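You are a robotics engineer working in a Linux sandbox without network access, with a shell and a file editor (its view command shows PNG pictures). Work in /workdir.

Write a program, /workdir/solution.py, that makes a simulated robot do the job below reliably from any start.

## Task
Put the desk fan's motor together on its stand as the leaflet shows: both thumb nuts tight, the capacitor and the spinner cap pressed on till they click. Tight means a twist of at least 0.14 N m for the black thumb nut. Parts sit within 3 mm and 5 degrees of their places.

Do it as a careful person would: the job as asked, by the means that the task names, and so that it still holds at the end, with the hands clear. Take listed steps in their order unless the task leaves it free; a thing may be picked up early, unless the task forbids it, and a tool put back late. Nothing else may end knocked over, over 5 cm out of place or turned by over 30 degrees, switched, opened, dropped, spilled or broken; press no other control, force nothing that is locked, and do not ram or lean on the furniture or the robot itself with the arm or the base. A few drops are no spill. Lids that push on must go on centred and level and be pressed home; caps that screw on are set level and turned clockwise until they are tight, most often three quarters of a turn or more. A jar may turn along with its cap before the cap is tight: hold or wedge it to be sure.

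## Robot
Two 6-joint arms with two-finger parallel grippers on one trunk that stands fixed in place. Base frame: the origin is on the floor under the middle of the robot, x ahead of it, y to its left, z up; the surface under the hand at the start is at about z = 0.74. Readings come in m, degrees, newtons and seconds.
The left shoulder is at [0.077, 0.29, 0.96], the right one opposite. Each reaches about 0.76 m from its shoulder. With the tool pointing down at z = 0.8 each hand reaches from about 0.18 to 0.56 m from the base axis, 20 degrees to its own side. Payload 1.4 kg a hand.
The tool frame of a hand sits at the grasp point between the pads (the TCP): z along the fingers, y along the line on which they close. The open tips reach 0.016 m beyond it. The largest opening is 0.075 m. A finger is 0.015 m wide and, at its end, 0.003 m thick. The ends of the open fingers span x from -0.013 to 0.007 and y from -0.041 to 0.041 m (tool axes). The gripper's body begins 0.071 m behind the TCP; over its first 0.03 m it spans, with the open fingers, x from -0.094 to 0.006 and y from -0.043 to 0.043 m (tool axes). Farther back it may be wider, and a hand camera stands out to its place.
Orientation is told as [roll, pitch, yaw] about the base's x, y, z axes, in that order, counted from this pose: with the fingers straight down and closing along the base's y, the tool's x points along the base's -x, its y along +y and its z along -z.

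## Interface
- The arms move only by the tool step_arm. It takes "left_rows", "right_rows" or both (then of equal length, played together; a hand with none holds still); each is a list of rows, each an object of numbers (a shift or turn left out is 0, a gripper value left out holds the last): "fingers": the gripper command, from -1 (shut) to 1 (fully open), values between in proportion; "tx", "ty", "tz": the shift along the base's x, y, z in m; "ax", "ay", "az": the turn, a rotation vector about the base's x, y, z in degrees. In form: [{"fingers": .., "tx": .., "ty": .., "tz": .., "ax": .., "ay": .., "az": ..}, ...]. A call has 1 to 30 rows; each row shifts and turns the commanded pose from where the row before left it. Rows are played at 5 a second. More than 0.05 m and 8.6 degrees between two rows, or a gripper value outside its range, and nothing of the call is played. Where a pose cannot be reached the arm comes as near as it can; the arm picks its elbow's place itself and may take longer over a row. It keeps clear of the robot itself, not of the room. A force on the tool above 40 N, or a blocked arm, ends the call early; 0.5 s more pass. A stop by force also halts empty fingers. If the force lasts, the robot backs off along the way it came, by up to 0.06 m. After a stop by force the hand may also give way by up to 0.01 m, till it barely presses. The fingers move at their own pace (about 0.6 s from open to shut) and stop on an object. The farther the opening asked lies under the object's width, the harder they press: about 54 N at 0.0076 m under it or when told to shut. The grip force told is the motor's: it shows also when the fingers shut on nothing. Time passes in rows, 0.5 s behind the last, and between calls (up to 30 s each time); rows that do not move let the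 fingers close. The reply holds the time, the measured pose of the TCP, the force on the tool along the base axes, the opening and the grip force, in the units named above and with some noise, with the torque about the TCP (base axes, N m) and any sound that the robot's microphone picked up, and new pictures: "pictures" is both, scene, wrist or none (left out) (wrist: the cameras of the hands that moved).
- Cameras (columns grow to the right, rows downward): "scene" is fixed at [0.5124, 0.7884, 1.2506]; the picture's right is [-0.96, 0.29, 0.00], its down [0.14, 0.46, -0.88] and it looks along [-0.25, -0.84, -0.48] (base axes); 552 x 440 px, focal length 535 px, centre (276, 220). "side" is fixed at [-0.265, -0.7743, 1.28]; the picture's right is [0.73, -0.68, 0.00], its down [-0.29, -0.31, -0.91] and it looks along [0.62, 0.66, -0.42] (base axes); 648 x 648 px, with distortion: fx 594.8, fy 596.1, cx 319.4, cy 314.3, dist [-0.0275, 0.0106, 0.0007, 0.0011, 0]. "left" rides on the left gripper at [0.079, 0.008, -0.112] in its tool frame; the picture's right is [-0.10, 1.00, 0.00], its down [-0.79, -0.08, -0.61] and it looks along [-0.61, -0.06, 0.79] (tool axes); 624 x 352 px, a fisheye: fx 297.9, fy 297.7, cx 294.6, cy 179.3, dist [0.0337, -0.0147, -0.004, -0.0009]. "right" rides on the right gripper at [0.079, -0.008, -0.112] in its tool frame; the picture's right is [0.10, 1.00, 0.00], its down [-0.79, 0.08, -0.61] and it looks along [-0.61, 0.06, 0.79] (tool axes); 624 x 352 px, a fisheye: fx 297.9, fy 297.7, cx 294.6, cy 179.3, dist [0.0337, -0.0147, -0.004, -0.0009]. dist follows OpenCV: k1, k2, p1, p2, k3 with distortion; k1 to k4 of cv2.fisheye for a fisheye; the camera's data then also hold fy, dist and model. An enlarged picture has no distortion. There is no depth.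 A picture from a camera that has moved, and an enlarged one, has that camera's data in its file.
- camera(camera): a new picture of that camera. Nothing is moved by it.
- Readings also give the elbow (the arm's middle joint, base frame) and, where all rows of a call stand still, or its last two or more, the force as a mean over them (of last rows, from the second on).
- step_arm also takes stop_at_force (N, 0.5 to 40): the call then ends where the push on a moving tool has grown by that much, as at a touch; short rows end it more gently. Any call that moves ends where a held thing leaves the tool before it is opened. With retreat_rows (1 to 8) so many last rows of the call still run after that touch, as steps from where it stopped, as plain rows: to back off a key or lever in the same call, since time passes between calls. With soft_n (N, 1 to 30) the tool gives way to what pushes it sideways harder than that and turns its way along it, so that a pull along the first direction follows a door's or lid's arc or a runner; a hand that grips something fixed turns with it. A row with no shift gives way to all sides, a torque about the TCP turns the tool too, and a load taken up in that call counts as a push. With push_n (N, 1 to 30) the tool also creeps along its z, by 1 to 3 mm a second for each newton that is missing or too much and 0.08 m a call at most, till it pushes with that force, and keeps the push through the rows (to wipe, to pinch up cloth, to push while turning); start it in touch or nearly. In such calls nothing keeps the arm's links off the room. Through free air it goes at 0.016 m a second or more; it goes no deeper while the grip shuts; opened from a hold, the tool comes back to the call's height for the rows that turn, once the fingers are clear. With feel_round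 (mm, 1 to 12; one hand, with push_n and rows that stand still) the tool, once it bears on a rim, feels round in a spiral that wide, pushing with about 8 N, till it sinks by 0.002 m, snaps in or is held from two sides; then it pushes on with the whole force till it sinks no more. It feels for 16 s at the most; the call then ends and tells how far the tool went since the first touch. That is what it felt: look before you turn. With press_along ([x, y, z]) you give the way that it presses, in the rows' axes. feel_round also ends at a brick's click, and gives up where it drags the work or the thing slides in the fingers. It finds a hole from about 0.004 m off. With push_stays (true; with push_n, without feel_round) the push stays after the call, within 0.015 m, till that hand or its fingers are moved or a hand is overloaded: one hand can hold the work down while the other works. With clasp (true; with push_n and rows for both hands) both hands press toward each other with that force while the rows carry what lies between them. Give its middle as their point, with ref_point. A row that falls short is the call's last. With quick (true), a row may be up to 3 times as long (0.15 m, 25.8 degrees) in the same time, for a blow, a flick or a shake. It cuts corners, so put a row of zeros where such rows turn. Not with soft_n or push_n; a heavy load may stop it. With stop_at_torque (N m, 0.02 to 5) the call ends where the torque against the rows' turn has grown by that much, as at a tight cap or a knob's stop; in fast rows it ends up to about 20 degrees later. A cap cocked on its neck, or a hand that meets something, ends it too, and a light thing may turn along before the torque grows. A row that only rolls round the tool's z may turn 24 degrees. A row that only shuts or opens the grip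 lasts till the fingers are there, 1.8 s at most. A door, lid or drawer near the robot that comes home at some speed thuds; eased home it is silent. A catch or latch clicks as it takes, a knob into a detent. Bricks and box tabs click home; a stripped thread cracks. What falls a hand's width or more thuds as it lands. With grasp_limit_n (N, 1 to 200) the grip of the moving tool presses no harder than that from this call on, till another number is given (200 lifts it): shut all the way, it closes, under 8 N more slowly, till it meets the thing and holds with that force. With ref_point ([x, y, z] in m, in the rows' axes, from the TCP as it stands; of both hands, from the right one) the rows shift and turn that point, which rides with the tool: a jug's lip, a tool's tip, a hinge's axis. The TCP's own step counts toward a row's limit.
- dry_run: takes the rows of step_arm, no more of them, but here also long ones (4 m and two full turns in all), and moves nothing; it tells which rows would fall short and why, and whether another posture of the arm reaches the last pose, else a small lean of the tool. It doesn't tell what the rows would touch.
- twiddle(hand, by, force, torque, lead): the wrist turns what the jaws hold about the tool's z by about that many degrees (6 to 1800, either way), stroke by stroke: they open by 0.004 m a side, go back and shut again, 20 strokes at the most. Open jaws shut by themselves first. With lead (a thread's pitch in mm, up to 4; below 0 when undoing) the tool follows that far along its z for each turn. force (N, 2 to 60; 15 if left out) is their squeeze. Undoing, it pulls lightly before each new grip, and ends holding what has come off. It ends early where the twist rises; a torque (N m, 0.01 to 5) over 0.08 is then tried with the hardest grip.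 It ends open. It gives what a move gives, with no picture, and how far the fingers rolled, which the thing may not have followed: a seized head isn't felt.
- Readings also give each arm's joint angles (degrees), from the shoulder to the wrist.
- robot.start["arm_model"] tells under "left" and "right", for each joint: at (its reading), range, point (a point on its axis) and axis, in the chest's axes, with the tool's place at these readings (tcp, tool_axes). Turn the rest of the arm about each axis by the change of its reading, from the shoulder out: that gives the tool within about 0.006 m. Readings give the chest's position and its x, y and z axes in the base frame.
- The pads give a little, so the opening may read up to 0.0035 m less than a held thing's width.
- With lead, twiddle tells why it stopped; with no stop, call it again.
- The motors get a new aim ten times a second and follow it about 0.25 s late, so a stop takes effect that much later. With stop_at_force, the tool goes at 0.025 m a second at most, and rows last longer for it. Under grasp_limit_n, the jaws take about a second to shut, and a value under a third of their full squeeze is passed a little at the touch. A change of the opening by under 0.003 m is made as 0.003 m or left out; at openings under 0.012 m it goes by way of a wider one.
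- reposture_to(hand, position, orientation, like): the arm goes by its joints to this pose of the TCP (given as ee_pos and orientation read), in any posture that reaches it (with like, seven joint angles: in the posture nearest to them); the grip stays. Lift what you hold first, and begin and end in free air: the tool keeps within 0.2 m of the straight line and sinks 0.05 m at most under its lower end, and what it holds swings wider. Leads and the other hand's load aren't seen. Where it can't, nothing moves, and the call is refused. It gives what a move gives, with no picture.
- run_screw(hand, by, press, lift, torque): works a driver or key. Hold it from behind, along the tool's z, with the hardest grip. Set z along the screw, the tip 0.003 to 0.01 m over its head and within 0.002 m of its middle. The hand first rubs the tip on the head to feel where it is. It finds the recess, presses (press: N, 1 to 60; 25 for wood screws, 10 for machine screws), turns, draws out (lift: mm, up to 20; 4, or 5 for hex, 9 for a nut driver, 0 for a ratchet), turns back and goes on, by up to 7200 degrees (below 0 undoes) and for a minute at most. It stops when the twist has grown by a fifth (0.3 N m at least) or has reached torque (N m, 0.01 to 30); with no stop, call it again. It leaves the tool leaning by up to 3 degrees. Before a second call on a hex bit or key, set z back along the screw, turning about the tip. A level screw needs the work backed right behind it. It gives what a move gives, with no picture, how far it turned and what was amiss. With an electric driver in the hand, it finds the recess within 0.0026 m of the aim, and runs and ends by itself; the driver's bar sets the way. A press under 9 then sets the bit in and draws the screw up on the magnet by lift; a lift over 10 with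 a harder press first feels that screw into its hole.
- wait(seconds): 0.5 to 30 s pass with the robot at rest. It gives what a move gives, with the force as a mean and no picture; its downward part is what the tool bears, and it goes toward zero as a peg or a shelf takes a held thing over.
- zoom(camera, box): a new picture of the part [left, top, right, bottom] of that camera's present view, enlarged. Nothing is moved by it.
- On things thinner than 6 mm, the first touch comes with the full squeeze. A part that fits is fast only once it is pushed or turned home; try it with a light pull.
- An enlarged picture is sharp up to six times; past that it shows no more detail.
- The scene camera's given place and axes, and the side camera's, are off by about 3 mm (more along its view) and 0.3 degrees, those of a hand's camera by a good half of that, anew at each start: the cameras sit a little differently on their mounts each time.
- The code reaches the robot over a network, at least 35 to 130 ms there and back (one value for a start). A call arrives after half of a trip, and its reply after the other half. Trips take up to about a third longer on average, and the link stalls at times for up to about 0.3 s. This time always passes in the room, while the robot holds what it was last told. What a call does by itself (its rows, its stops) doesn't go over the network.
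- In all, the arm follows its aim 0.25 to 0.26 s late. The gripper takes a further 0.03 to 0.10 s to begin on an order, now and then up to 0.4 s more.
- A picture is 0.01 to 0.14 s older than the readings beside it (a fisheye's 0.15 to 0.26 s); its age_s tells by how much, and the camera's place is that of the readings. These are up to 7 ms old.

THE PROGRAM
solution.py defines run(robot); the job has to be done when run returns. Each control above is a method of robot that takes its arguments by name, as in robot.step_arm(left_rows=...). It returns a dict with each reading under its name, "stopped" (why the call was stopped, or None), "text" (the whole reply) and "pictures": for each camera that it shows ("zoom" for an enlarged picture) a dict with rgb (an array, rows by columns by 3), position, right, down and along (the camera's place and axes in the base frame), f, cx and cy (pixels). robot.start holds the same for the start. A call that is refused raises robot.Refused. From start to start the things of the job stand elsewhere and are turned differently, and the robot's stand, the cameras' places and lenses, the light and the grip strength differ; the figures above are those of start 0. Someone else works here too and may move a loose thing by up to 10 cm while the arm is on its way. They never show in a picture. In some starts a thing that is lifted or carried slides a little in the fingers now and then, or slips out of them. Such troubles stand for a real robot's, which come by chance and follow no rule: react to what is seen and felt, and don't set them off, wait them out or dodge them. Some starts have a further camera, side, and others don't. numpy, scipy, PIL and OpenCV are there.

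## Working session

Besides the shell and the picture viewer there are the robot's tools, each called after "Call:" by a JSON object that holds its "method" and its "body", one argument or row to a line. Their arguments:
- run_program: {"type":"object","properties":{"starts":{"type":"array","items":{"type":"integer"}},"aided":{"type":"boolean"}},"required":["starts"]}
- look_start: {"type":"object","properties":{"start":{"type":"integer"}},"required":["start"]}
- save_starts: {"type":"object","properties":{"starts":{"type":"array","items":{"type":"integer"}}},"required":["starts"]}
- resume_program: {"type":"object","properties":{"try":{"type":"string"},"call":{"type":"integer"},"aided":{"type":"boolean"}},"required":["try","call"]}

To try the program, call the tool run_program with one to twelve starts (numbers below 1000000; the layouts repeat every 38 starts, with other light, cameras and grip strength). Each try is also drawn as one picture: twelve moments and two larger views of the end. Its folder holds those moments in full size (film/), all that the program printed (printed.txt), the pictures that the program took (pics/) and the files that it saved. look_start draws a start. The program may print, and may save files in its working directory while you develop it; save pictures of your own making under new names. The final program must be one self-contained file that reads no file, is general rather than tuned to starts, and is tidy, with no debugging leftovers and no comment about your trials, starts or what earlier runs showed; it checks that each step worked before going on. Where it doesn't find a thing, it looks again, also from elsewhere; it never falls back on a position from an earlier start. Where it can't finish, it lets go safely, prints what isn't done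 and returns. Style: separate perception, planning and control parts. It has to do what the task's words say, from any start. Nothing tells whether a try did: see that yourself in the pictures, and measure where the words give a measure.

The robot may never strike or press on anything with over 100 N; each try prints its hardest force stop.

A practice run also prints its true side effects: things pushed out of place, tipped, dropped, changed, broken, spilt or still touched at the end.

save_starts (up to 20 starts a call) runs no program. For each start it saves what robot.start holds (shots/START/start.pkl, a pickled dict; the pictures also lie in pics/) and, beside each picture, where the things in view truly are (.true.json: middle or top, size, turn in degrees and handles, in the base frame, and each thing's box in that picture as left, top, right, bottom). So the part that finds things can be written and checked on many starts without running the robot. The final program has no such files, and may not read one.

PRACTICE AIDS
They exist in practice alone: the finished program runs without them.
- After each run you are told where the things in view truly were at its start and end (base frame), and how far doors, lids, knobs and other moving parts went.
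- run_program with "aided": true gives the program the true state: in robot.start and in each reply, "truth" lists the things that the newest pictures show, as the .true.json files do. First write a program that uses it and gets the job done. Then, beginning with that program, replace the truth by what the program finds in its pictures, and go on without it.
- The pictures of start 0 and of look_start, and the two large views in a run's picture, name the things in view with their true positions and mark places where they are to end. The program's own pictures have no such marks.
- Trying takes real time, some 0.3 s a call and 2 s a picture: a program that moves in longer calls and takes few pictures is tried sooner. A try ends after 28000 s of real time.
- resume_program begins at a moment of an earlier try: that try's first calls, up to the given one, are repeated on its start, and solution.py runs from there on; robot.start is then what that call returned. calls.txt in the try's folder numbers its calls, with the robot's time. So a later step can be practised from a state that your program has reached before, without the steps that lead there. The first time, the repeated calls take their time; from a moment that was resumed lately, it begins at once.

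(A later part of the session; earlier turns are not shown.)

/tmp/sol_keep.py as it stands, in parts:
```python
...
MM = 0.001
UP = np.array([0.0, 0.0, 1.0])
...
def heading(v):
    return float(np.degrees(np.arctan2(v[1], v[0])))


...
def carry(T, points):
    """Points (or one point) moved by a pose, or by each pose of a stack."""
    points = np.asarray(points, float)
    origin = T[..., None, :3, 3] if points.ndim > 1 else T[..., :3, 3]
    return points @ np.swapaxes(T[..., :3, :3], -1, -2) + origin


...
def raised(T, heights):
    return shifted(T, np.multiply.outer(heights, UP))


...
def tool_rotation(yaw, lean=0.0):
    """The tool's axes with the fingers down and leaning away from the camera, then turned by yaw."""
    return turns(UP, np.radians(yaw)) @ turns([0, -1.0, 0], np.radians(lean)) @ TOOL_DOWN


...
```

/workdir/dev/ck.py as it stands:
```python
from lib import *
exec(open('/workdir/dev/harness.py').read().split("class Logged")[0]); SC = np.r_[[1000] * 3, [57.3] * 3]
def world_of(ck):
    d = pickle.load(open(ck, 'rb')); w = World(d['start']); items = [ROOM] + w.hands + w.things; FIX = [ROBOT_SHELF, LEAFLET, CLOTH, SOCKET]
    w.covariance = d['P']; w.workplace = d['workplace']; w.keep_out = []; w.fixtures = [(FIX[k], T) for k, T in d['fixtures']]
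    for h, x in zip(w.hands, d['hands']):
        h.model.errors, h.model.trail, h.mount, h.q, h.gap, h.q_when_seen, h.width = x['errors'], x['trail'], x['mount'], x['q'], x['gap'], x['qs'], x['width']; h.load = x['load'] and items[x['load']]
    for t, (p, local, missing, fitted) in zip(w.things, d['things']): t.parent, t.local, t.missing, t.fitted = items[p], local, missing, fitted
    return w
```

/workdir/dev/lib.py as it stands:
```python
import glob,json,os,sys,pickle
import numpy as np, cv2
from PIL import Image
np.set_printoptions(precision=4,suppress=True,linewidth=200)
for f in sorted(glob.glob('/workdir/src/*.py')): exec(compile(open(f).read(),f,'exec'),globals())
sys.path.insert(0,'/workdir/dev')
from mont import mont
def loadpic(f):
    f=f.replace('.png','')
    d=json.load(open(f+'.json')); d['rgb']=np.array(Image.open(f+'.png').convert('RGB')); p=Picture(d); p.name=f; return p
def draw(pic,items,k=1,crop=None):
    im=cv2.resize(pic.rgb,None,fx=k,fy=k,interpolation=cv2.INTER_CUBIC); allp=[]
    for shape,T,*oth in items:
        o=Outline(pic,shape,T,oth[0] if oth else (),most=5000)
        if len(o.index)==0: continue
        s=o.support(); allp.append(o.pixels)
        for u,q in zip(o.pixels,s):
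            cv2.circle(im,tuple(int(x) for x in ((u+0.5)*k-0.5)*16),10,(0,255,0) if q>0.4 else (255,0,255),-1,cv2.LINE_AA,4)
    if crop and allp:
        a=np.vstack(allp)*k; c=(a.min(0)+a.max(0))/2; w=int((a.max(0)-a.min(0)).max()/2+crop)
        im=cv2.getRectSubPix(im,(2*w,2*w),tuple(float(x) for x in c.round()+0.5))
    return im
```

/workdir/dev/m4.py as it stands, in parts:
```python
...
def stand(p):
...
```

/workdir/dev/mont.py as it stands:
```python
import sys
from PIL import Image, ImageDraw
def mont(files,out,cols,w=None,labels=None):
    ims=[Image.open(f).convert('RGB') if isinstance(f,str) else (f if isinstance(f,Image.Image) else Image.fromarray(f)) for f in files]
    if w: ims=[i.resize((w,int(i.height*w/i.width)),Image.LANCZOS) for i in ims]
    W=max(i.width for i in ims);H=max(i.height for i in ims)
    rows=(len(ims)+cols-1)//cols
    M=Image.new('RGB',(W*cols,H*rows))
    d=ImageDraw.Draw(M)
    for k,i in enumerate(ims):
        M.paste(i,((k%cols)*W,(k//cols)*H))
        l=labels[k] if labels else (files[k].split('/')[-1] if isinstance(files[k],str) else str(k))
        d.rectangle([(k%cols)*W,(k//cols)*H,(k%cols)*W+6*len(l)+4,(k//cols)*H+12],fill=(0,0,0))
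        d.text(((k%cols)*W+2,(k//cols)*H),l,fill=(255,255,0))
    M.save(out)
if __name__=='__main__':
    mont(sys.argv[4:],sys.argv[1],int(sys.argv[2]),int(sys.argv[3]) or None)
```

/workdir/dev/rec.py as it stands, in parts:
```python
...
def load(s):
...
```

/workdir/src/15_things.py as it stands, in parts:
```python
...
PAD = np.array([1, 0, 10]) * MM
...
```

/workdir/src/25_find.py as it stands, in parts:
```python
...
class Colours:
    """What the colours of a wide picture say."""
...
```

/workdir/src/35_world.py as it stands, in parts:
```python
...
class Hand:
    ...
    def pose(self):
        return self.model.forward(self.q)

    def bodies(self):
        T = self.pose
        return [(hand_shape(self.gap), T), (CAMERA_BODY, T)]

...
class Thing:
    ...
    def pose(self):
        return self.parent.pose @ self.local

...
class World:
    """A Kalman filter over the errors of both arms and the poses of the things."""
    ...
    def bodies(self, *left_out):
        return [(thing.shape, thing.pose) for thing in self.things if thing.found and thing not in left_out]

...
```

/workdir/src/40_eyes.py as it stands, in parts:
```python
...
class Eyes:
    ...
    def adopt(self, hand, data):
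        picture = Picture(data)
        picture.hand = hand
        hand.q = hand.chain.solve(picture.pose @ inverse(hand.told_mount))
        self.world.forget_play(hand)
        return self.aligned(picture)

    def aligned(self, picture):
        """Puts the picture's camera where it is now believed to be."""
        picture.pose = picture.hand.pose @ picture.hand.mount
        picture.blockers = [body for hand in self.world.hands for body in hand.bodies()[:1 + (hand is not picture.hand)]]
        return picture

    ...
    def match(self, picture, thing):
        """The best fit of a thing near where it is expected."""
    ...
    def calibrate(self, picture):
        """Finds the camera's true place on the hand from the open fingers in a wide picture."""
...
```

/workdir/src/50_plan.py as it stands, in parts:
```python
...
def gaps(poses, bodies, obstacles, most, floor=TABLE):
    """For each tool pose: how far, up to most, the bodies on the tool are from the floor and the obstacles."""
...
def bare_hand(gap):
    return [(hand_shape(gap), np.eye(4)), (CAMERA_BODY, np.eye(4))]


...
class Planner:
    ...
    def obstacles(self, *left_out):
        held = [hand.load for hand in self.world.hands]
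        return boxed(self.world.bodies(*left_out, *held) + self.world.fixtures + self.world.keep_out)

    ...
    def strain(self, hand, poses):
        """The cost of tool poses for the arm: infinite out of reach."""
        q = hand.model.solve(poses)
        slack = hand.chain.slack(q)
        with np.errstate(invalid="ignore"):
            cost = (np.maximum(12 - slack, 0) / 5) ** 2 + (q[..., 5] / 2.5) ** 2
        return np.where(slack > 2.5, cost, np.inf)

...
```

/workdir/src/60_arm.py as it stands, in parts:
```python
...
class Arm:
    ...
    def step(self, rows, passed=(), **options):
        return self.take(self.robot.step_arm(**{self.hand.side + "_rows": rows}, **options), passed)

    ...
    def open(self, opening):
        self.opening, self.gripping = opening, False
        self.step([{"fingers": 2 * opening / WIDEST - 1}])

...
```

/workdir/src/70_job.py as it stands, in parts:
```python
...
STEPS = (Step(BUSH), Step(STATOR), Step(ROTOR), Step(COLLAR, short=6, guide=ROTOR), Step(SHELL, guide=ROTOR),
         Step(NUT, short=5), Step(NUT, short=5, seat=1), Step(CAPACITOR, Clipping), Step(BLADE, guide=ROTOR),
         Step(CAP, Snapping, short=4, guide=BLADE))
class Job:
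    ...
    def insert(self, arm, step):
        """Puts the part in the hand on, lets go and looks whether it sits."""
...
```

```bash
cd /workdir && for s in 23 28; do f=runs/037_start$s/dev.txt; awk '/>slide_stand/{exit} 1' $f | grep -E "thumb nut" | cut -c1-230; done; for s in 0 1 4 8 13 18 20 22 34 37; do grep -E "FOUND thumb" runs/037_start$s/dev.txt | head -2 | cut -c1-200; done
```

```text
[15 43] sightings thumb nut [('0.78', [463.0, 274.0]), ('0.29', [343.0, -62.0]), ('0.27', [514.0, -204.0])]
[16 43] identify thumb nut score 0.65 share 1.00 tilt 1 [463.15 275.16 756.42] t 2.7
[16 43] FOUND thumb nut [463.15 275.16 756.42] tilt 1 ['TRUE [0.348, 0.358, 0.746] yaw 66.0 tilt 0 z [0.74, 0.753]', 'TRUE [0.472, 0.269, 0.754] yaw 132.0 tilt 0 z [0.748, 0.761]']
[16 43] sightings thumb nut [('0.29', [343.0, -62.0]), ('0.27', [528.0, -201.0])]
[22 64] sightings thumb nut [('0.43', [457.0, 51.0]), ('0.38', [408.0, 63.0]), ('0.37', [393.0, 66.0])]
[23 64] identify thumb nut score 0.75 share 0.84 tilt 128 [458.85  55.08 761.79] t 3.1
[23 64] FOUND thumb nut [458.85  55.08 761.79] tilt 128 ['TRUE [0.348, 0.358, 0.746] yaw 66.0 tilt 0 z [0.74, 0.753]', 'TRUE [0.472, 0.269, 0.754] yaw 132.0 tilt 0 z [0.748, 0.761]']
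[16 44] sightings thumb nut [('0.27', [345.0, -154.0]), ('0.24', [600.0, -296.0])]
[16 44] sightings thumb nut [('0.27', [345.0, -154.0]), ('0.24', [600.0, -296.0])]
[20 65] sightings thumb nut [('0.77', [440.0, 259.0]), ('0.42', [456.0, -40.0]), ('0.35', [410.0, -28.0])]
[21 65] identify thumb nut score 0.54 share 0.96 tilt 1 [439.23 261.   748.59] t 3.2
[22 65] identify thumb nut score 0.66 share 0.85 tilt 126 [454.7  -42.73 749.05] t 2.6
[22 65] FOUND thumb nut [454.7  -42.73 749.05] tilt 126 ['TRUE [0.447, 0.255, 0.746] yaw 28.0 tilt 0 z [0.74, 0.753]', 'TRUE [0.397, 0.111, 0.754] yaw 42.0 tilt 0 z [0.748, 0.761]']
[22 65] sightings thumb nut [('0.77', [438.0, 259.0]), ('0.35', [389.0, 118.0]), ('0.35', [410.0, -26.0])]
[23 65] identify thumb nut score 0.54 share 0.96 tilt 1 [439.18 261.44 748.22] t 3.5
[24 65] identify thumb nut score 0.62 share 1.00 tilt 1 [389.32 117.08 756.69] t 3.4
[24 65] FOUND thumb nut [389.32 117.08 756.69] tilt 1 ['TRUE [0.447, 0.255, 0.746] yaw 28.0 tilt 0 z [0.74, 0.753]', 'TRUE [0.397, 0.111, 0.754] yaw 42.0 tilt 0 z [0.748, 0.761]']
[17 45] FOUND thumb nut [353.   286.92 755.29] tilt 2 ['TRUE [0.373, 0.288, 0.754] yaw 81.0 tilt 0 z [0.748, 0.761]', 'TRUE [0.325, 0.189, 0.754] yaw -90.0 tilt 0 z [0.748, 0.761]']
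[18 45] FOUND thumb nut [305.81 187.46 756.25] tilt 0 ['TRUE [0.373, 0.288, 0.754] yaw 81.0 tilt 0 z [0.748, 0.761]', 'TRUE [0.325, 0.189, 0.754] yaw -90.0 tilt 0 z [0.748, 0.761]']
[23 50] FOUND thumb nut [299.58 319.28 755.16] tilt 0 ['TRUE [0.372, 0.392, 0.754] yaw 28.0 tilt 0 z [0.748, 0.761]', 'TRUE [0.296, 0.317, 0.754] yaw 108.0 tilt 0 z [0.748, 0.761]']
[25 50] FOUND thumb nut [377.03 393.   757.06] tilt 1 ['TRUE [0.372, 0.392, 0.754] yaw 28.0 tilt 0 z [0.748, 0.761]', 'TRUE [0.296, 0.317, 0.754] yaw 108.0 tilt 0 z [0.748, 0.761]']
[16 41] FOUND thumb nut [496.9  388.14 754.91] tilt 1 ['TRUE [0.5, 0.377, 0.754] yaw -17.0 tilt 0 z [0.748, 0.761]', 'TRUE [0.445, 0.243, 0.749] yaw -179.0 tilt 90 z [0.736, 0.762]']
[17 41] FOUND thumb nut [443.54 252.83 749.37] tilt 90 ['TRUE [0.5, 0.377, 0.754] yaw -17.0 tilt 0 z [0.748, 0.761]', 'TRUE [0.445, 0.243, 0.749] yaw -179.0 tilt 90 z [0.736, 0.762]']
[18 44] FOUND thumb nut [312.09 264.94 749.59] tilt 90 ['TRUE [0.311, 0.265, 0.749] yaw -8.0 tilt 90 z [0.736, 0.762]', 'TRUE [0.331, 0.145, 0.754] yaw -89.0 tilt 0 z [0.748, 0.761]']
[26 80] FOUND thumb nut [332.26 144.9  754.2 ] tilt 0 ['TRUE [0.311, 0.265, 0.749] yaw -8.0 tilt 90 z [0.736, 0.762]', 'TRUE [0.331, 0.145, 0.754] yaw -89.0 tilt 0 z [0.748, 0.761]']
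[22 62] FOUND thumb nut [465.24 320.53 755.04] tilt 1 ['TRUE [0.48, 0.309, 0.754] yaw -90.0 tilt 0 z [0.748, 0.761]', 'TRUE [0.48, 0.237, 0.754] yaw -90.0 tilt 0 z [0.748, 0.761]']
[23 62] FOUND thumb nut [466.43 248.5  756.12] tilt 1 ['TRUE [0.48, 0.309, 0.754] yaw -90.0 tilt 0 z [0.748, 0.761]', 'TRUE [0.48, 0.237, 0.754] yaw -90.0 tilt 0 z [0.748, 0.761]']
[25 78] FOUND thumb nut [414.15 330.3  753.87] tilt 1 ['TRUE [0.368, 0.404, 0.748] yaw -83.0 tilt 21 z [0.738, 0.758]', 'TRUE [0.405, 0.328, 0.754] yaw 92.0 tilt 0 z [0.748, 0.761]']
[26 78] FOUND thumb nut [378.53 407.41 749.07] tilt 22 ['TRUE [0.368, 0.404, 0.748] yaw -83.0 tilt 21 z [0.738, 0.758]', 'TRUE [0.405, 0.328, 0.754] yaw 92.0 tilt 0 z [0.748, 0.761]']
[22 62] FOUND thumb nut [312.99 366.08 754.47] tilt 1 ['TRUE [0.325, 0.361, 0.754] yaw -90.0 tilt 0 z [0.748, 0.761]', 'TRUE [0.216, 0.31, 0.748] yaw -131.0 tilt 22 z [0.737, 0.759]']
[23 62] FOUND thumb nut [203.54 314.95 747.14] tilt 22 ['TRUE [0.325, 0.361, 0.754] yaw -90.0 tilt 0 z [0.748, 0.761]', 'TRUE [0.216, 0.31, 0.748] yaw -131.0 tilt 22 z [0.737, 0.759]']
[22 56] FOUND thumb nut [423.09 256.12 759.27] tilt 4 ['TRUE [0.38, 0.363, 0.754] yaw -173.0 tilt 0 z [0.748, 0.761]', 'TRUE [0.409, 0.261, 0.754] yaw 137.0 tilt 0 z [0.748, 0.761]']
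[23 56] FOUND thumb nut [395.04 357.22 759.12] tilt 1 ['TRUE [0.38, 0.363, 0.754] yaw -173.0 tilt 0 z [0.748, 0.761]', 'TRUE [0.409, 0.261, 0.754] yaw 137.0 tilt 0 z [0.748, 0.761]']
[20 46] FOUND thumb nut [290.03 280.63 755.66] tilt 0 ['TRUE [0.207, 0.339, 0.746] yaw 147.0 tilt 0 z [0.74, 0.753]', 'TRUE [0.295, 0.274, 0.754] yaw -77.0 tilt 0 z [0.748, 0.761]']
[28 82] FOUND thumb nut [199.31 342.78 748.02] tilt 1 ['TRUE [0.207, 0.339, 0.746] yaw 147.0 tilt 0 z [0.74, 0.753]', 'TRUE [0.295, 0.274, 0.754] yaw -77.0 tilt 0 z [0.748, 0.761]']
[19 56] FOUND thumb nut [425.95 379.75 753.24] tilt 1 ['TRUE [0.423, 0.375, 0.754] yaw -90.0 tilt 0 z [0.748, 0.761]', 'TRUE [0.31, 0.295, 0.749] yaw 86.0 tilt 90 z [0.736, 0.762]']
[26 80] FOUND thumb nut [310.81 298.82 749.59] tilt 89 ['TRUE [0.423, 0.375, 0.754] yaw -90.0 tilt 0 z [0.748, 0.761]', 'TRUE [0.31, 0.295, 0.749] yaw 86.0 tilt 90 z [0.736, 0.762]']
```

```bash
cd /workdir && python3 - <<'E'
import sys,glob; sys.path.insert(0,'dev')
from mont import mont
from PIL import Image
fs=[glob.glob('runs/037_start23/pics/022_*.png')[0],glob.glob('runs/037_start23/ov/0023*')[0],glob.glob('runs/037_start28/pics/020_*.png')[0],glob.glob('runs/037_start28/ov/0022*')[0],glob.glob('runs/037_start28/ov/0021*')[0],glob.glob('runs/037_start28/ov/0024*')[0]]
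ims=[Image.open(f) for f in fs]
for i in ims: i.thumbnail((620,420))
mont(ims,'v/a.png',2,None,['']*6)
E
```

```text
(no output)
```

View /workdir/v/a.png

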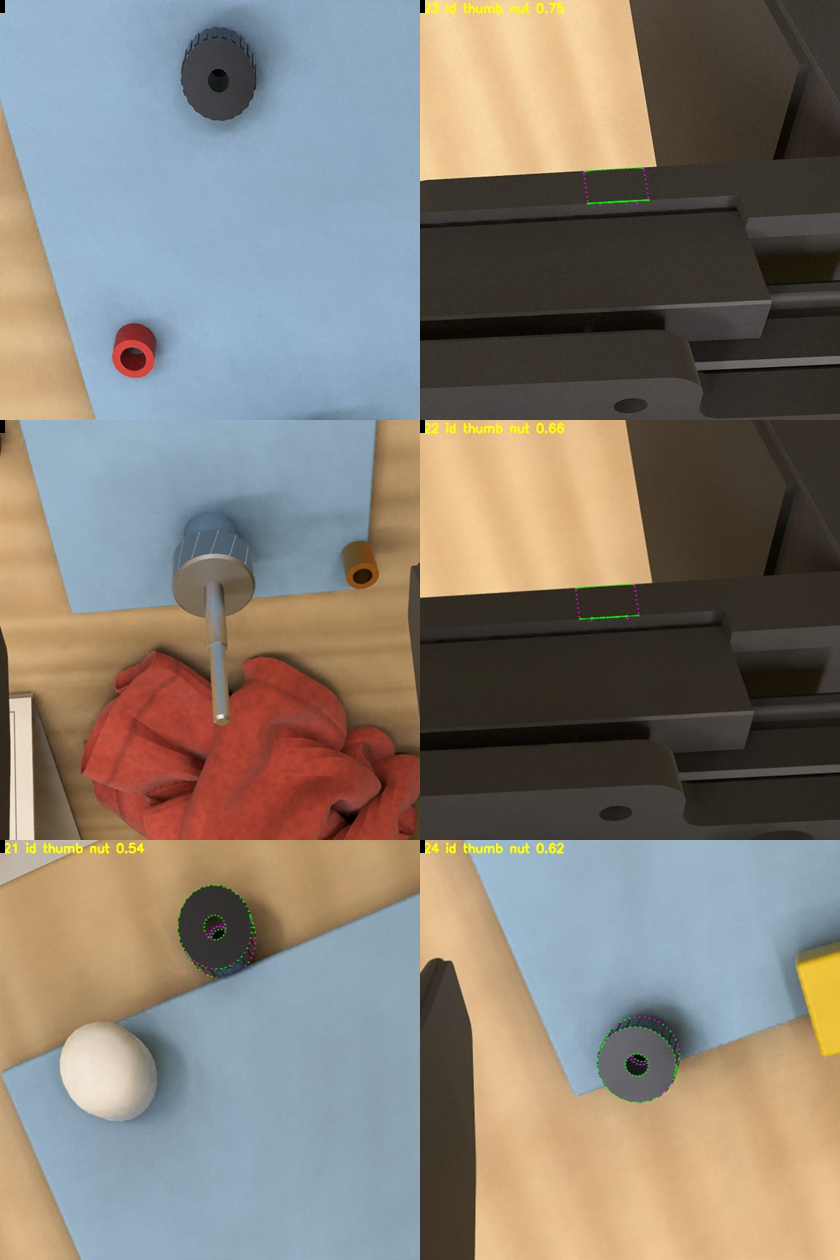

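```bash
cd /workdir && cat > dev/t_hid.py <<'E'
exec(open('/workdir/dev/lib.py').read())
ims=[]
for s in (23,28):
    start=pickle.load(open('/workdir/shots/%d/start.pkl'%s,'rb'))
    w=World(start); e=Eyes(None,w)
    for h in w.hands:
        p=e.adopt(h,start['pictures'][h.side]); f=e.calibrate(p); e.aligned(p); p.blockers=h.bodies()[:1]
        m=Colours(p).hands; im=np.uint8(255*(p.rgb/255)**0.6).copy()
        cs,_=cv2.findContours(np.uint8(m),cv2.RETR_LIST,cv2.CHAIN_APPROX_NONE); cv2.drawContours(im,cs,-1,(255,0,255),1)
        ims.append(Image.fromarray(im))
mont(ims,'/workdir/v/a.png',2,None,['']*4)
E
python3 dev/t_hid.py; grep -n "body = " -A4 old/src_d/15_things.py
```

```text
76:    body = [box((-94, 7), (-50, 50), (-101, -70), weight=0, spacing=10),
77-            cylinder(33, -170, -101, -44, weight=0, spacing=12, count=12),
78-            box((-90, 10), (-40, 40), (-275, -170), weight=0, spacing=20),
79-            box((-15, 80), (-14, 14), (-145, -125), weight=0, spacing=10)]
80-    fingers = finger_solids(1, millimetres * MM) + finger_solids(-1, millimetres * MM)
```

View /workdir/v/a.png

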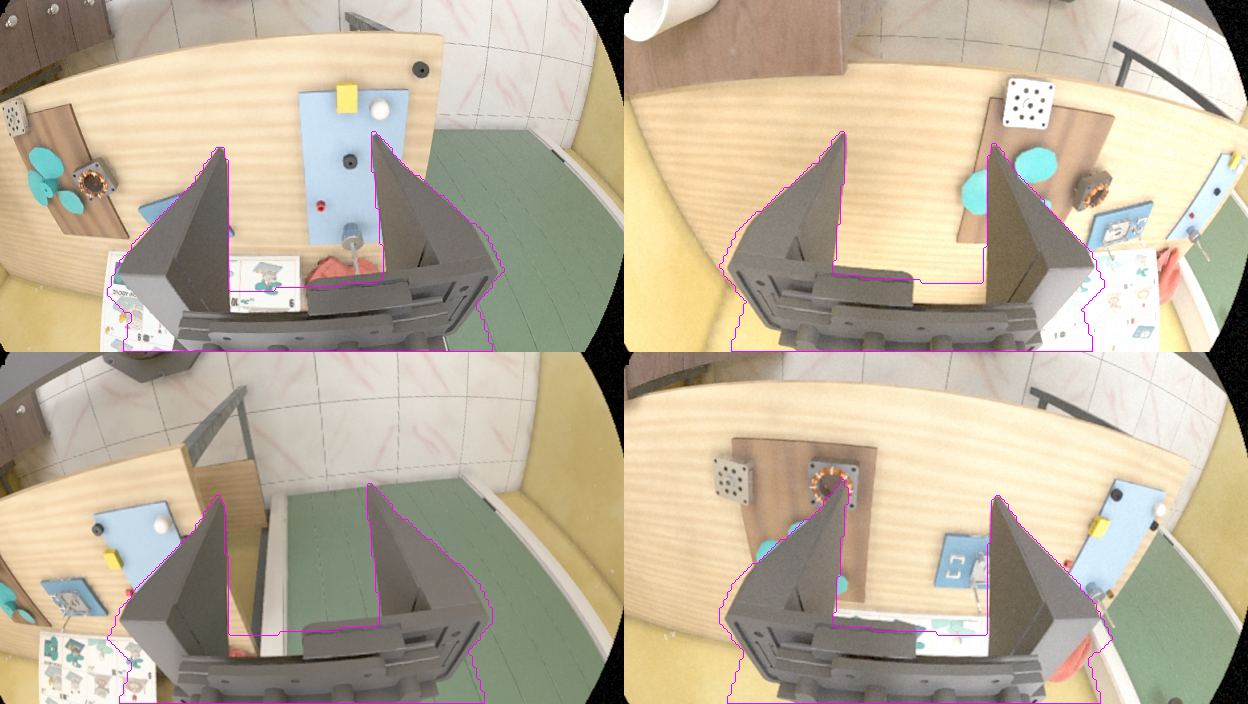

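```bash
cd /workdir && python3 - <<'E'
import re,glob,collections,numpy as np
d=collections.defaultdict(list)
for f in glob.glob('runs/037_*/dev.txt'):
    for l in open(f):
        m=re.match(r'\[(\d+) \d+\] (identify|match) (.*?) score ([\d.]+) share ([\d.]+)',l)
        if m: d[m[3],m[2]].append((float(m[4]),f.split('/')[1][9:]+':'+m[1]))
for k in sorted(d):
    v=sorted(d[k]); a=np.array([x[0] for x in v]); print(k,len(a),np.percentile(a,[5,25,50]).round(2),' '.join('%.2f@%s'%x for x in v[:9] if x[0]<0.56))
E
```

```text
('bush', 'identify') 39 [0.79 0.86 0.89] 
('bush', 'match') 99 [0.69 0.78 0.85] 0.50@0:60 0.51@20:55
('capacitor', 'identify') 41 [0.93 0.95 0.96] 
('capacitor', 'match') 117 [0.77 0.8  0.91] 
('collar', 'identify') 45 [0.8  0.87 0.93] 
('collar', 'match') 107 [0.7  0.78 0.88] 
('fan blade', 'identify') 22 [0.81 0.84 0.88] 
('fan blade', 'match') 63 [0.76 0.79 0.81] 0.54@20:704
('large board', 'identify') 13 [0.62 0.63 0.65] 
('large board', 'match') 216 [0.64 0.76 0.81] 0.50@22:3 0.52@8:6 0.53@1:3 0.55@23:2
('rotor', 'identify') 25 [0.61 0.65 0.69] 0.00@18:15
('rotor', 'match') 103 [0.61 0.69 0.72] 0.49@4:615 0.55@13:644
('shell', 'identify') 29 [0.   0.61 0.63] 0.00@1:8 0.00@37:8 0.00@37:9
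('shell', 'match') 73 [0.58 0.6  0.66] 
('small board', 'identify') 12 [0.63 0.71 0.74] 
('small board', 'match') 330 [0.68 0.79 0.86] 0.01@1:6 0.54@37:6 0.55@4:6
('spinner cap', 'identify') 71 [0.   0.5  0.62] 0.00@0:883 0.00@1:19 0.00@1:20 0.00@34:17 0.00@34:18 0.00@34:26 0.00@34:27 0.00@34:31 0.00@34:36
('spinner cap', 'match') 89 [0.49 0.63 0.74] 0.36@1:781 0.37@1:689 0.41@1:780 0.48@18:699 0.49@1:668 0.49@1:669 0.49@1:688 0.51@18:700 0.51@1:772
('stand', 'identify') 12 [0.63 0.65 0.68] 
('stand', 'match') 581 [0.49 0.57 0.69] 0.29@37:567 0.38@13:189 0.38@37:12 0.41@20:77 0.41@37:172 0.43@18:613 0.44@1:10 0.44@1:784 0.44@23:157
('stator', 'identify') 29 [0.79 0.82 0.87] 
('stator', 'match') 68 [0.76 0.81 0.84] 
('thumb nut', 'identify') 87 [0.   0.65 0.72] 0.00@1:21 0.00@1:24 0.00@28:290 0.00@28:292 0.00@28:293 0.00@8:20 0.00@8:21 0.36@8:19 0.42@34:19
('thumb nut', 'match') 242 [0.6  0.72 0.75] 0.47@34:488 0.49@34:461 0.51@20:437 0.51@34:462 0.52@34:477 0.52@34:489 0.52@4:416 0.54@34:459 0.54@34:503
```

```bash
cd /workdir && cat > dev/seg.sh <<'E'
#!/bin/bash
# seg.sh run from to
awk -F'[][ ]' -v a=$2 -v b=$3 '$2>=a&&$2<=b' /workdir/runs/$1/dev.txt | grep -vE "sightings|match (small|large)|gaze|CHECKP${4:+|$4}" | sed -E 's/ +/ /g; s/ sd \[[^]]*\]//; s/ t [0-9.]+$//; s/ cpu [0-9.]+//; s/ lag \[[^]]*\]//' | cut -c1-${W:-190}
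E
chmod +x dev/seg.sh; dev/seg.sh 037_start0 22 53 "glide"; dev/seg.sh 037_start0 140 145 glide
```

```text
[22 72] match stand score 0.65 share 0.92 inn [ 1.14 0.44 0.05 0.13 -0.19 -0.27] chi 1
[23 72] identify capacitor score 0.98 share 1.00 tilt 1 [240.97 186.34 762.56]
[23 72] FOUND capacitor [240.97 186.34 762.56] tilt 1 ['TRUE [0.26, 0.189, 0.76] yaw -90.0 tilt 0 z [0.748, 0.773]']
[23 72] <survey None
[23 72] >slide_stand
[23 72] >sites
[23 72] <sites Goal
[23 72] >take left stand Reach(steep 5 w 62 open 74 at [379.16 -30.4 773.4 ]) 200
[24 85] step l 12 [391.9 -47. 808.2] F [1.0, -0.4, 1.2] M [0.06, 0.01, 0.03] g 75.1 
[25 85] match stand score 0.80 share 0.96 inn [ 0.59 -1.58 1.81 -0.01 -0. -0.05] chi 4
[26 89] step l 3 [390.9 -46.4 795.2] F [1.2, 0.3, 1.2] M [0.06, -0.02, -0.02] g 75.1 
[27 90] step l 4 [390.7 -45.8 776.1] F [-2.1, 2.0, 1.2] M [0.04, 0.0, 0.0] g 75.1 
[28 91] step l 2 [392. -47.1 777.3] F [0.6, -0.1, -0.8] M [0.03, -0.03, -0.03] g 75.1 
[29 93] step l 1 {'grasp_limit_n': 200} [392.8 -47.3 777.2] F [3.0, -3.5, -0.2] M [0.28, 0.19, 0.03] g 61.9 
[29 93] <take left
[29 93] >haul T[342.11 0.03 773.54]
[30 94] step l 3 [390.4 -47.3 778. ] F [5.3, -4.0, 0.0] M [0.5, 0.06, 0.01] g 61.9 
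[31 96] step l 5 [386.2 -45. 778.4] F [3.3, -4.2, 0.0] M [0.41, -0.31, -0.07] g 61.9 
[32 98] step l 6 [373.5 -34.7 777.9] F [6.6, -7.3, 0.5] M [0.19, -0.35, -0.27] g 61.9 
[33 99] step l 4 [363.1 -26.2 776.7] F [3.5, -1.5, 6.0] M [-0.72, -0.39, -0.32] g 61.9 
[33 99] <haul None
[34 101] step l 7 [365. -25.6 777. ] F [-2.1, 1.7, 0.0] M [0.13, -0.01, 0.02] g 61.9 
[35 102] step l 1 [364.9 -25.9 777.1] F [-0.8, 1.7, 0.8] M [0.02, -0.06, 0.03] g 74.0 
[35 102] >rise
[36 104] step l 3 [365.5 -25. 805.1] F [0.4, 0.1, -2.2] M [0.03, -0.03, 0.02] g 74.0 
[36 104] <rise None
[37 104] match stand score 0.79 share 0.96 inn [ 0.05 -0.42 0.8 0.14 -0.03 -0.25] chi 2
[37 104] >sites
[37 104] <sites None
[37 104] <slide_stand None
[37 104] MOUNT 0 bush
[37 104] >inspect bush
[38 110] step l 9 [341.3 144.7 838.5] F [1.0, 0.2, 2.8] M [0.01, 0.05, -0.03] g 74.0 
[39 110] identify bush score 0.75 share 1.00 tilt 0 [340.22 156.93 756.13]
[39 110] match bush score 0.77 share 1.00 inn [-1.78 0.15 -1.96 0.44 -0.11 14.89] chi 1
[40 110] match stand score 0.64 share 1.00 inn [-0.77 -0.78 -0.72 0.17 -0.06 -0.2 ] chi 3
[40 110] <inspect None
[40 110] SITS bush False [148.5 72.74 -10.1 ] tilt 0.0 ['TRUE [0.361, 0.157, 0.756] yaw 90.0 tilt 0 z [0.748, 0.764]']
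[40 110] >next_move bush T[ 0. 0. 18.] 0 (seat on its foot seat at a slant on its side as it is)
[40 110] <next_move (left Reach(steep 0 w 14 open 26 at [342.41 156.31 773.51]) seat)
[40 110] >take left bush Reach(steep 0 w 14 open 26 at [342.41 156.31 773.51]) 50
[41 119] step l 7 [360.3 143.3 804.8] F [-3.5, 0.8, 1.2] M [0.02, -0.06, 0.01] g 26.3 
[42 119] match bush score 0.93 share 1.00 inn [ 0.02 0.16 1.22 -0.12 -0.24 1.12] chi 1
[43 122] step l 3 [360.3 144.4 792.5] F [-1.1, 0.2, 1.7] M [-0.03, 0.04, -0.01] g 26.3 
[44 123] step l 5 [361.2 144. 774.1] F [0.6, -0.2, 2.3] M [0.03, 0.04, 0.0] g 26.3 
[45 124] step l 2 [360.9 144.1 773. ] F [2.4, -0.6, -1.1] M [-0.01, 0.0, 0.01] g 26.3 
[46 125] step l 1 {'grasp_limit_n': 50} [360.5 143.9 772.9] F [0.5, -0.6, 0.5] M [-0.03, 0.03, -0.01] g 12.2 
[46 125] <take left
[46 125] >rise
[47 127] step l 4 [361.3 142.7 803.9] F [0.0, -0.3, -1.7] M [-0.02, -0.03, -0.02] g 12.2 
[47 127] <rise None
[48 127] match bush score 0.82 share 0.68 inn [-0.13 0.11 1.32 -0.81 -0.19 0.64] chi 1
[48 127] >insert left Step
[48 127] >release left 0.014 Goal
[48 127] <release None
[48 127] RECOVER Unsure('the bush cannot go on as it is held') insert < mount < persist
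[48 127] >rise 0.015
[49 129] step l 3 [361.3 142.7 819.2] F [0.4, 0.1, -2.9] M [-0.01, -0.05, -0.03] g 12.2 
[49 129] <rise None
[49 129] >put_down left on its foot on its side
[49 129] >release left 0.014 Goal
[49 129] <release Reach(steep 1 w 14 open 20 at [366.71 129.99 763.73])
[50 131] step l 3 [383.5 116.4 796.1] F [-2.7, 2.9, -0.2] M [-0.03, -0.01, -0.02] g 12.2 
[51 131] match stand score 0.59 share 0.97 inn [-0.66 -0.02 -0.69 0.21 0.21 0.03] chi 2
[52 133] step l 6 [383.6 116.3 774.3] F [0.2, 0.2, 1.9] M [0.0, 0.04, -0.02] g 0.0 stopped in row 5 (left hand): the held thing left the tool; the commanded pose is now the measured one ['st
[53 134] step l 2 [383.6 116.4 774.8] F [0.0, 0.7, -0.5] M [0.02, 0.01, -0.02] g 0.0 
[140 314] match stator score 0.81 share 1.00 inn [ 0.43 -0.56 -0.29 -0.53 0.07 -0.03] chi 3
[141 316] step r 3 [ 251.4 -215.6 794.2] F [0.6, -0.2, 1.2] M [0.03, 0.01, -0.01] g 73.6 
[142 317] step r 5 [ 250.3 -215.3 776.2] F [0.5, -0.7, 1.5] M [-0.01, 0.05, -0.02] g 73.6 
[143 319] step r 1 {'grasp_limit_n': 50} [ 250. -215. 776.1] F [0.3, -1.4, 4.2] M [0.12, 0.05, 0.01] g 61.7 
[143 319] <take right
[143 319] >rise
[144 321] step r 4 [ 256.3 -212.7 810.6] F [-0.1, 1.0, -0.6] M [-0.01, -0.01, -0.06] g 0.0 stopped in row 4 (right hand): the held thing left the tool; the commanded pose is now the measured
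[145 322] step r 2 [ 256.3 -212.7 810.5] F [0.6, -0.5, 0.0] M [0.01, 0.0, -0.02] g 0.0 
```

```bash
cd /workdir && cat > dev/t_room.py <<'E'
exec(open('/workdir/dev/ck.py').read())
def table(run,k,side=0):
    w=world_of('/workdir/runs/%s/ck_%d.pkl'%(run,k)); pl=Planner(w); hand=w.hands[side]; thing=w.parts[k]; step=STEPS[k]; kind=thing.kind
    print(run,kind.name,'stand',w.stand.pose[:2,3],heading(w.stand.pose[:3,0]))
    obs=pl.obstacles(*w.boards,thing)
    yaws=np.arange(0,360,5) if not kind.fold else np.arange(0,360,90)+ (heading(w.stand.pose[:3,0]))
    for lean in range(-30,50,10):
        R=tool_rotation(yaws,lean); p=carry(w.stand.pose@step.seat,(kind.holds[0]+step.short)*UP)
        P=pose(p-R@PAD,R); room=gaps(P,bare_hand(kind.widths[0]+6*MM),obs,0.006,0.0); st=np.maximum(pl.strain(hand,P),0.7*pl.strain(hand,raised(P,kind.mouth+0.014-step.short)))
        print('%3d'%lean,''.join('.' if not np.isfinite(s) else ('x' if r<0 else str(int(r*1000))) for r,s in zip(room,st)), ''.join('.' if not np.isfinite(s) else str(min(int(s),9)) for s in st))
if __name__=='__main__':
    table('037_start0',0); table('037_start8',0); table('037_start28',0); table('037_start8',7); table('037_start8',7,1); table('037_start20',9)
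E
python3 dev/t_room.py
```

```text
037_start0 bush stand [ 0.35 -0.01] 68.04277940295096
-30 ...xxxxxxxxxxxxxx.....................xxxxxxxxxxxxx..................... ...20000000000001.....................1000000000000.....................
-20 xxxxxxxxx0xxxxxxx.....................0xx0xxxxxxxxxxxxx................. 00000000000000002.....................20000000000000001.................
-10 0000xxxx000xxxxx.......................00000xxxxxxxxxxxx0xxxxxxxxxxxxxx0 0000000000000001.......................100000000000000000000000000000000
  0 000000000000xxxx.......................000000000xxxxxxxx000000xxxxxxxx00 0000000000000013.......................300000000000000000000000000000000
 10 00000000xxxx000.........................xxxx00x0000xxxxxxx0000xxxxxxxxxx 000000000000002.........................20000000000000000000000000000000
 20 xxxxxxxxxxxxxx...........................xxxx0xxxxxxxxxxxxxxxx00xxxxxxxx 00000000000002...........................2000000000000000000000000000000
 30 xxxxxxxxxxxxx.............................xxxxxxxxxxxxxxxxxxxxxxxxxxxxxx 0000000000003.............................300000000000000000000000000000
 40 xxxxxxxxxxxx...............................xxxxxxxxxxxxxxxxxxxxxxxxxxx0x 000000000014...............................41000000000000000000000000000
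037_start8 bush stand [ 0.31 -0.05] 165.51201324394543
-30 ...xxxxxxxxxxxx...............................xx........................ ...000000000001...............................10........................
-20 xxxxxxxxxxxxxxx.............................xxxxxxx..................... 100000000000002.............................3100001.....................
-10 xxxxxxxxxxxxxxx..........................0000xxxxxxxxxx00000000xxxxxxxxx 000000000000013..........................3210000000000000000111000000000
  0 xxxx00000xxxxx........................xx00000xxxxxxxx000000000000000xxxx 00000000000002........................1110000000000000000000000000000000
 10 xxxxx0000xxxx.........................xxxxxxxxxxxxx0000x000xxxx00x0000xx 0000000000002.........................3100000000000000000000000000000000
 20 ...xxxxxx000...........................xxxxxx0xxxxxxxxxxxxxxxxxxx0xxxx.. ...321100002...........................3100000000000000000000000000123..
 30 ........xxx..............................xxx0xxxxxxxxxxxxxxxxxxxxx...... ........202..............................1000000000000000000000002......
 40 .........x................................xxxxxxxxxxx0xxxxxxxxxxx....... .........2................................10000000000000000000003.......
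037_start28 bush stand [ 0.55 -0.06] -89.88876946005308
-30 ........................................................................ ........................................................................
-20 ........................................................................ ........................................................................
-10 ........................................................................ ........................................................................
  0 ........................................................................ ........................................................................
 10 ........................................................................ ........................................................................
 20 ........................................................................ ........................................................................
 30 ........................................................................ ........................................................................
 40 xx0.....................................................xxxxxxxxxxxxxxxx 002.....................................................1000000000000000
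037_start8 capacitor stand [ 0.31 -0.05] 165.2908443618971
-30 .... ....
-20 ..x. ..0.
-10 ..x. ..0.
  0 ..x. ..0.
 10 .... ....
 20 .1.. .1..
 30 .1.. .0..
 40 .1.. .0..
037_start8 capacitor stand [ 0.31 -0.05] 165.2908443618971
-30 ..x1 ..01
-20 ..x2 ..00
-10 ..x3 ..00
  0 ..x3 ..00
 10 ...0 ...0
 20 ...x ...0
 30 ...x ...1
 40 ...x ...1
037_start20 spinner cap stand [0.37 0.01] 171.90491268975686
-30 .......3333333333.....................33333333323....................... .......2000000001.....................10000000001.......................
-20 ......33333333333.....................3333333333333..................... ......10000000003.....................2000000000002.....................
-10 ..33333333333333.......................3333333333333333................. ..10000000000001.......................1000000000000012.................
  0 4444444444444444.......................444444444444444444444444444444444 0000000000000014.......................300000000000000000000000000000000
 10 333333333333333.........................33333333333333333333333343333333 000000000000003.........................20000000000000000000000000000000
 20 33333333333333...........................3333333333333333333333333333333 00000000000003...........................2000000000000000000000000000000
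 30 3233332332322.............................232333332232233333233233323333 0000000000003.............................310000000000000000000000000000
 40 22222222222.................................2323333333333333333333332223 00000000001.................................2000000000000000000000000000
```

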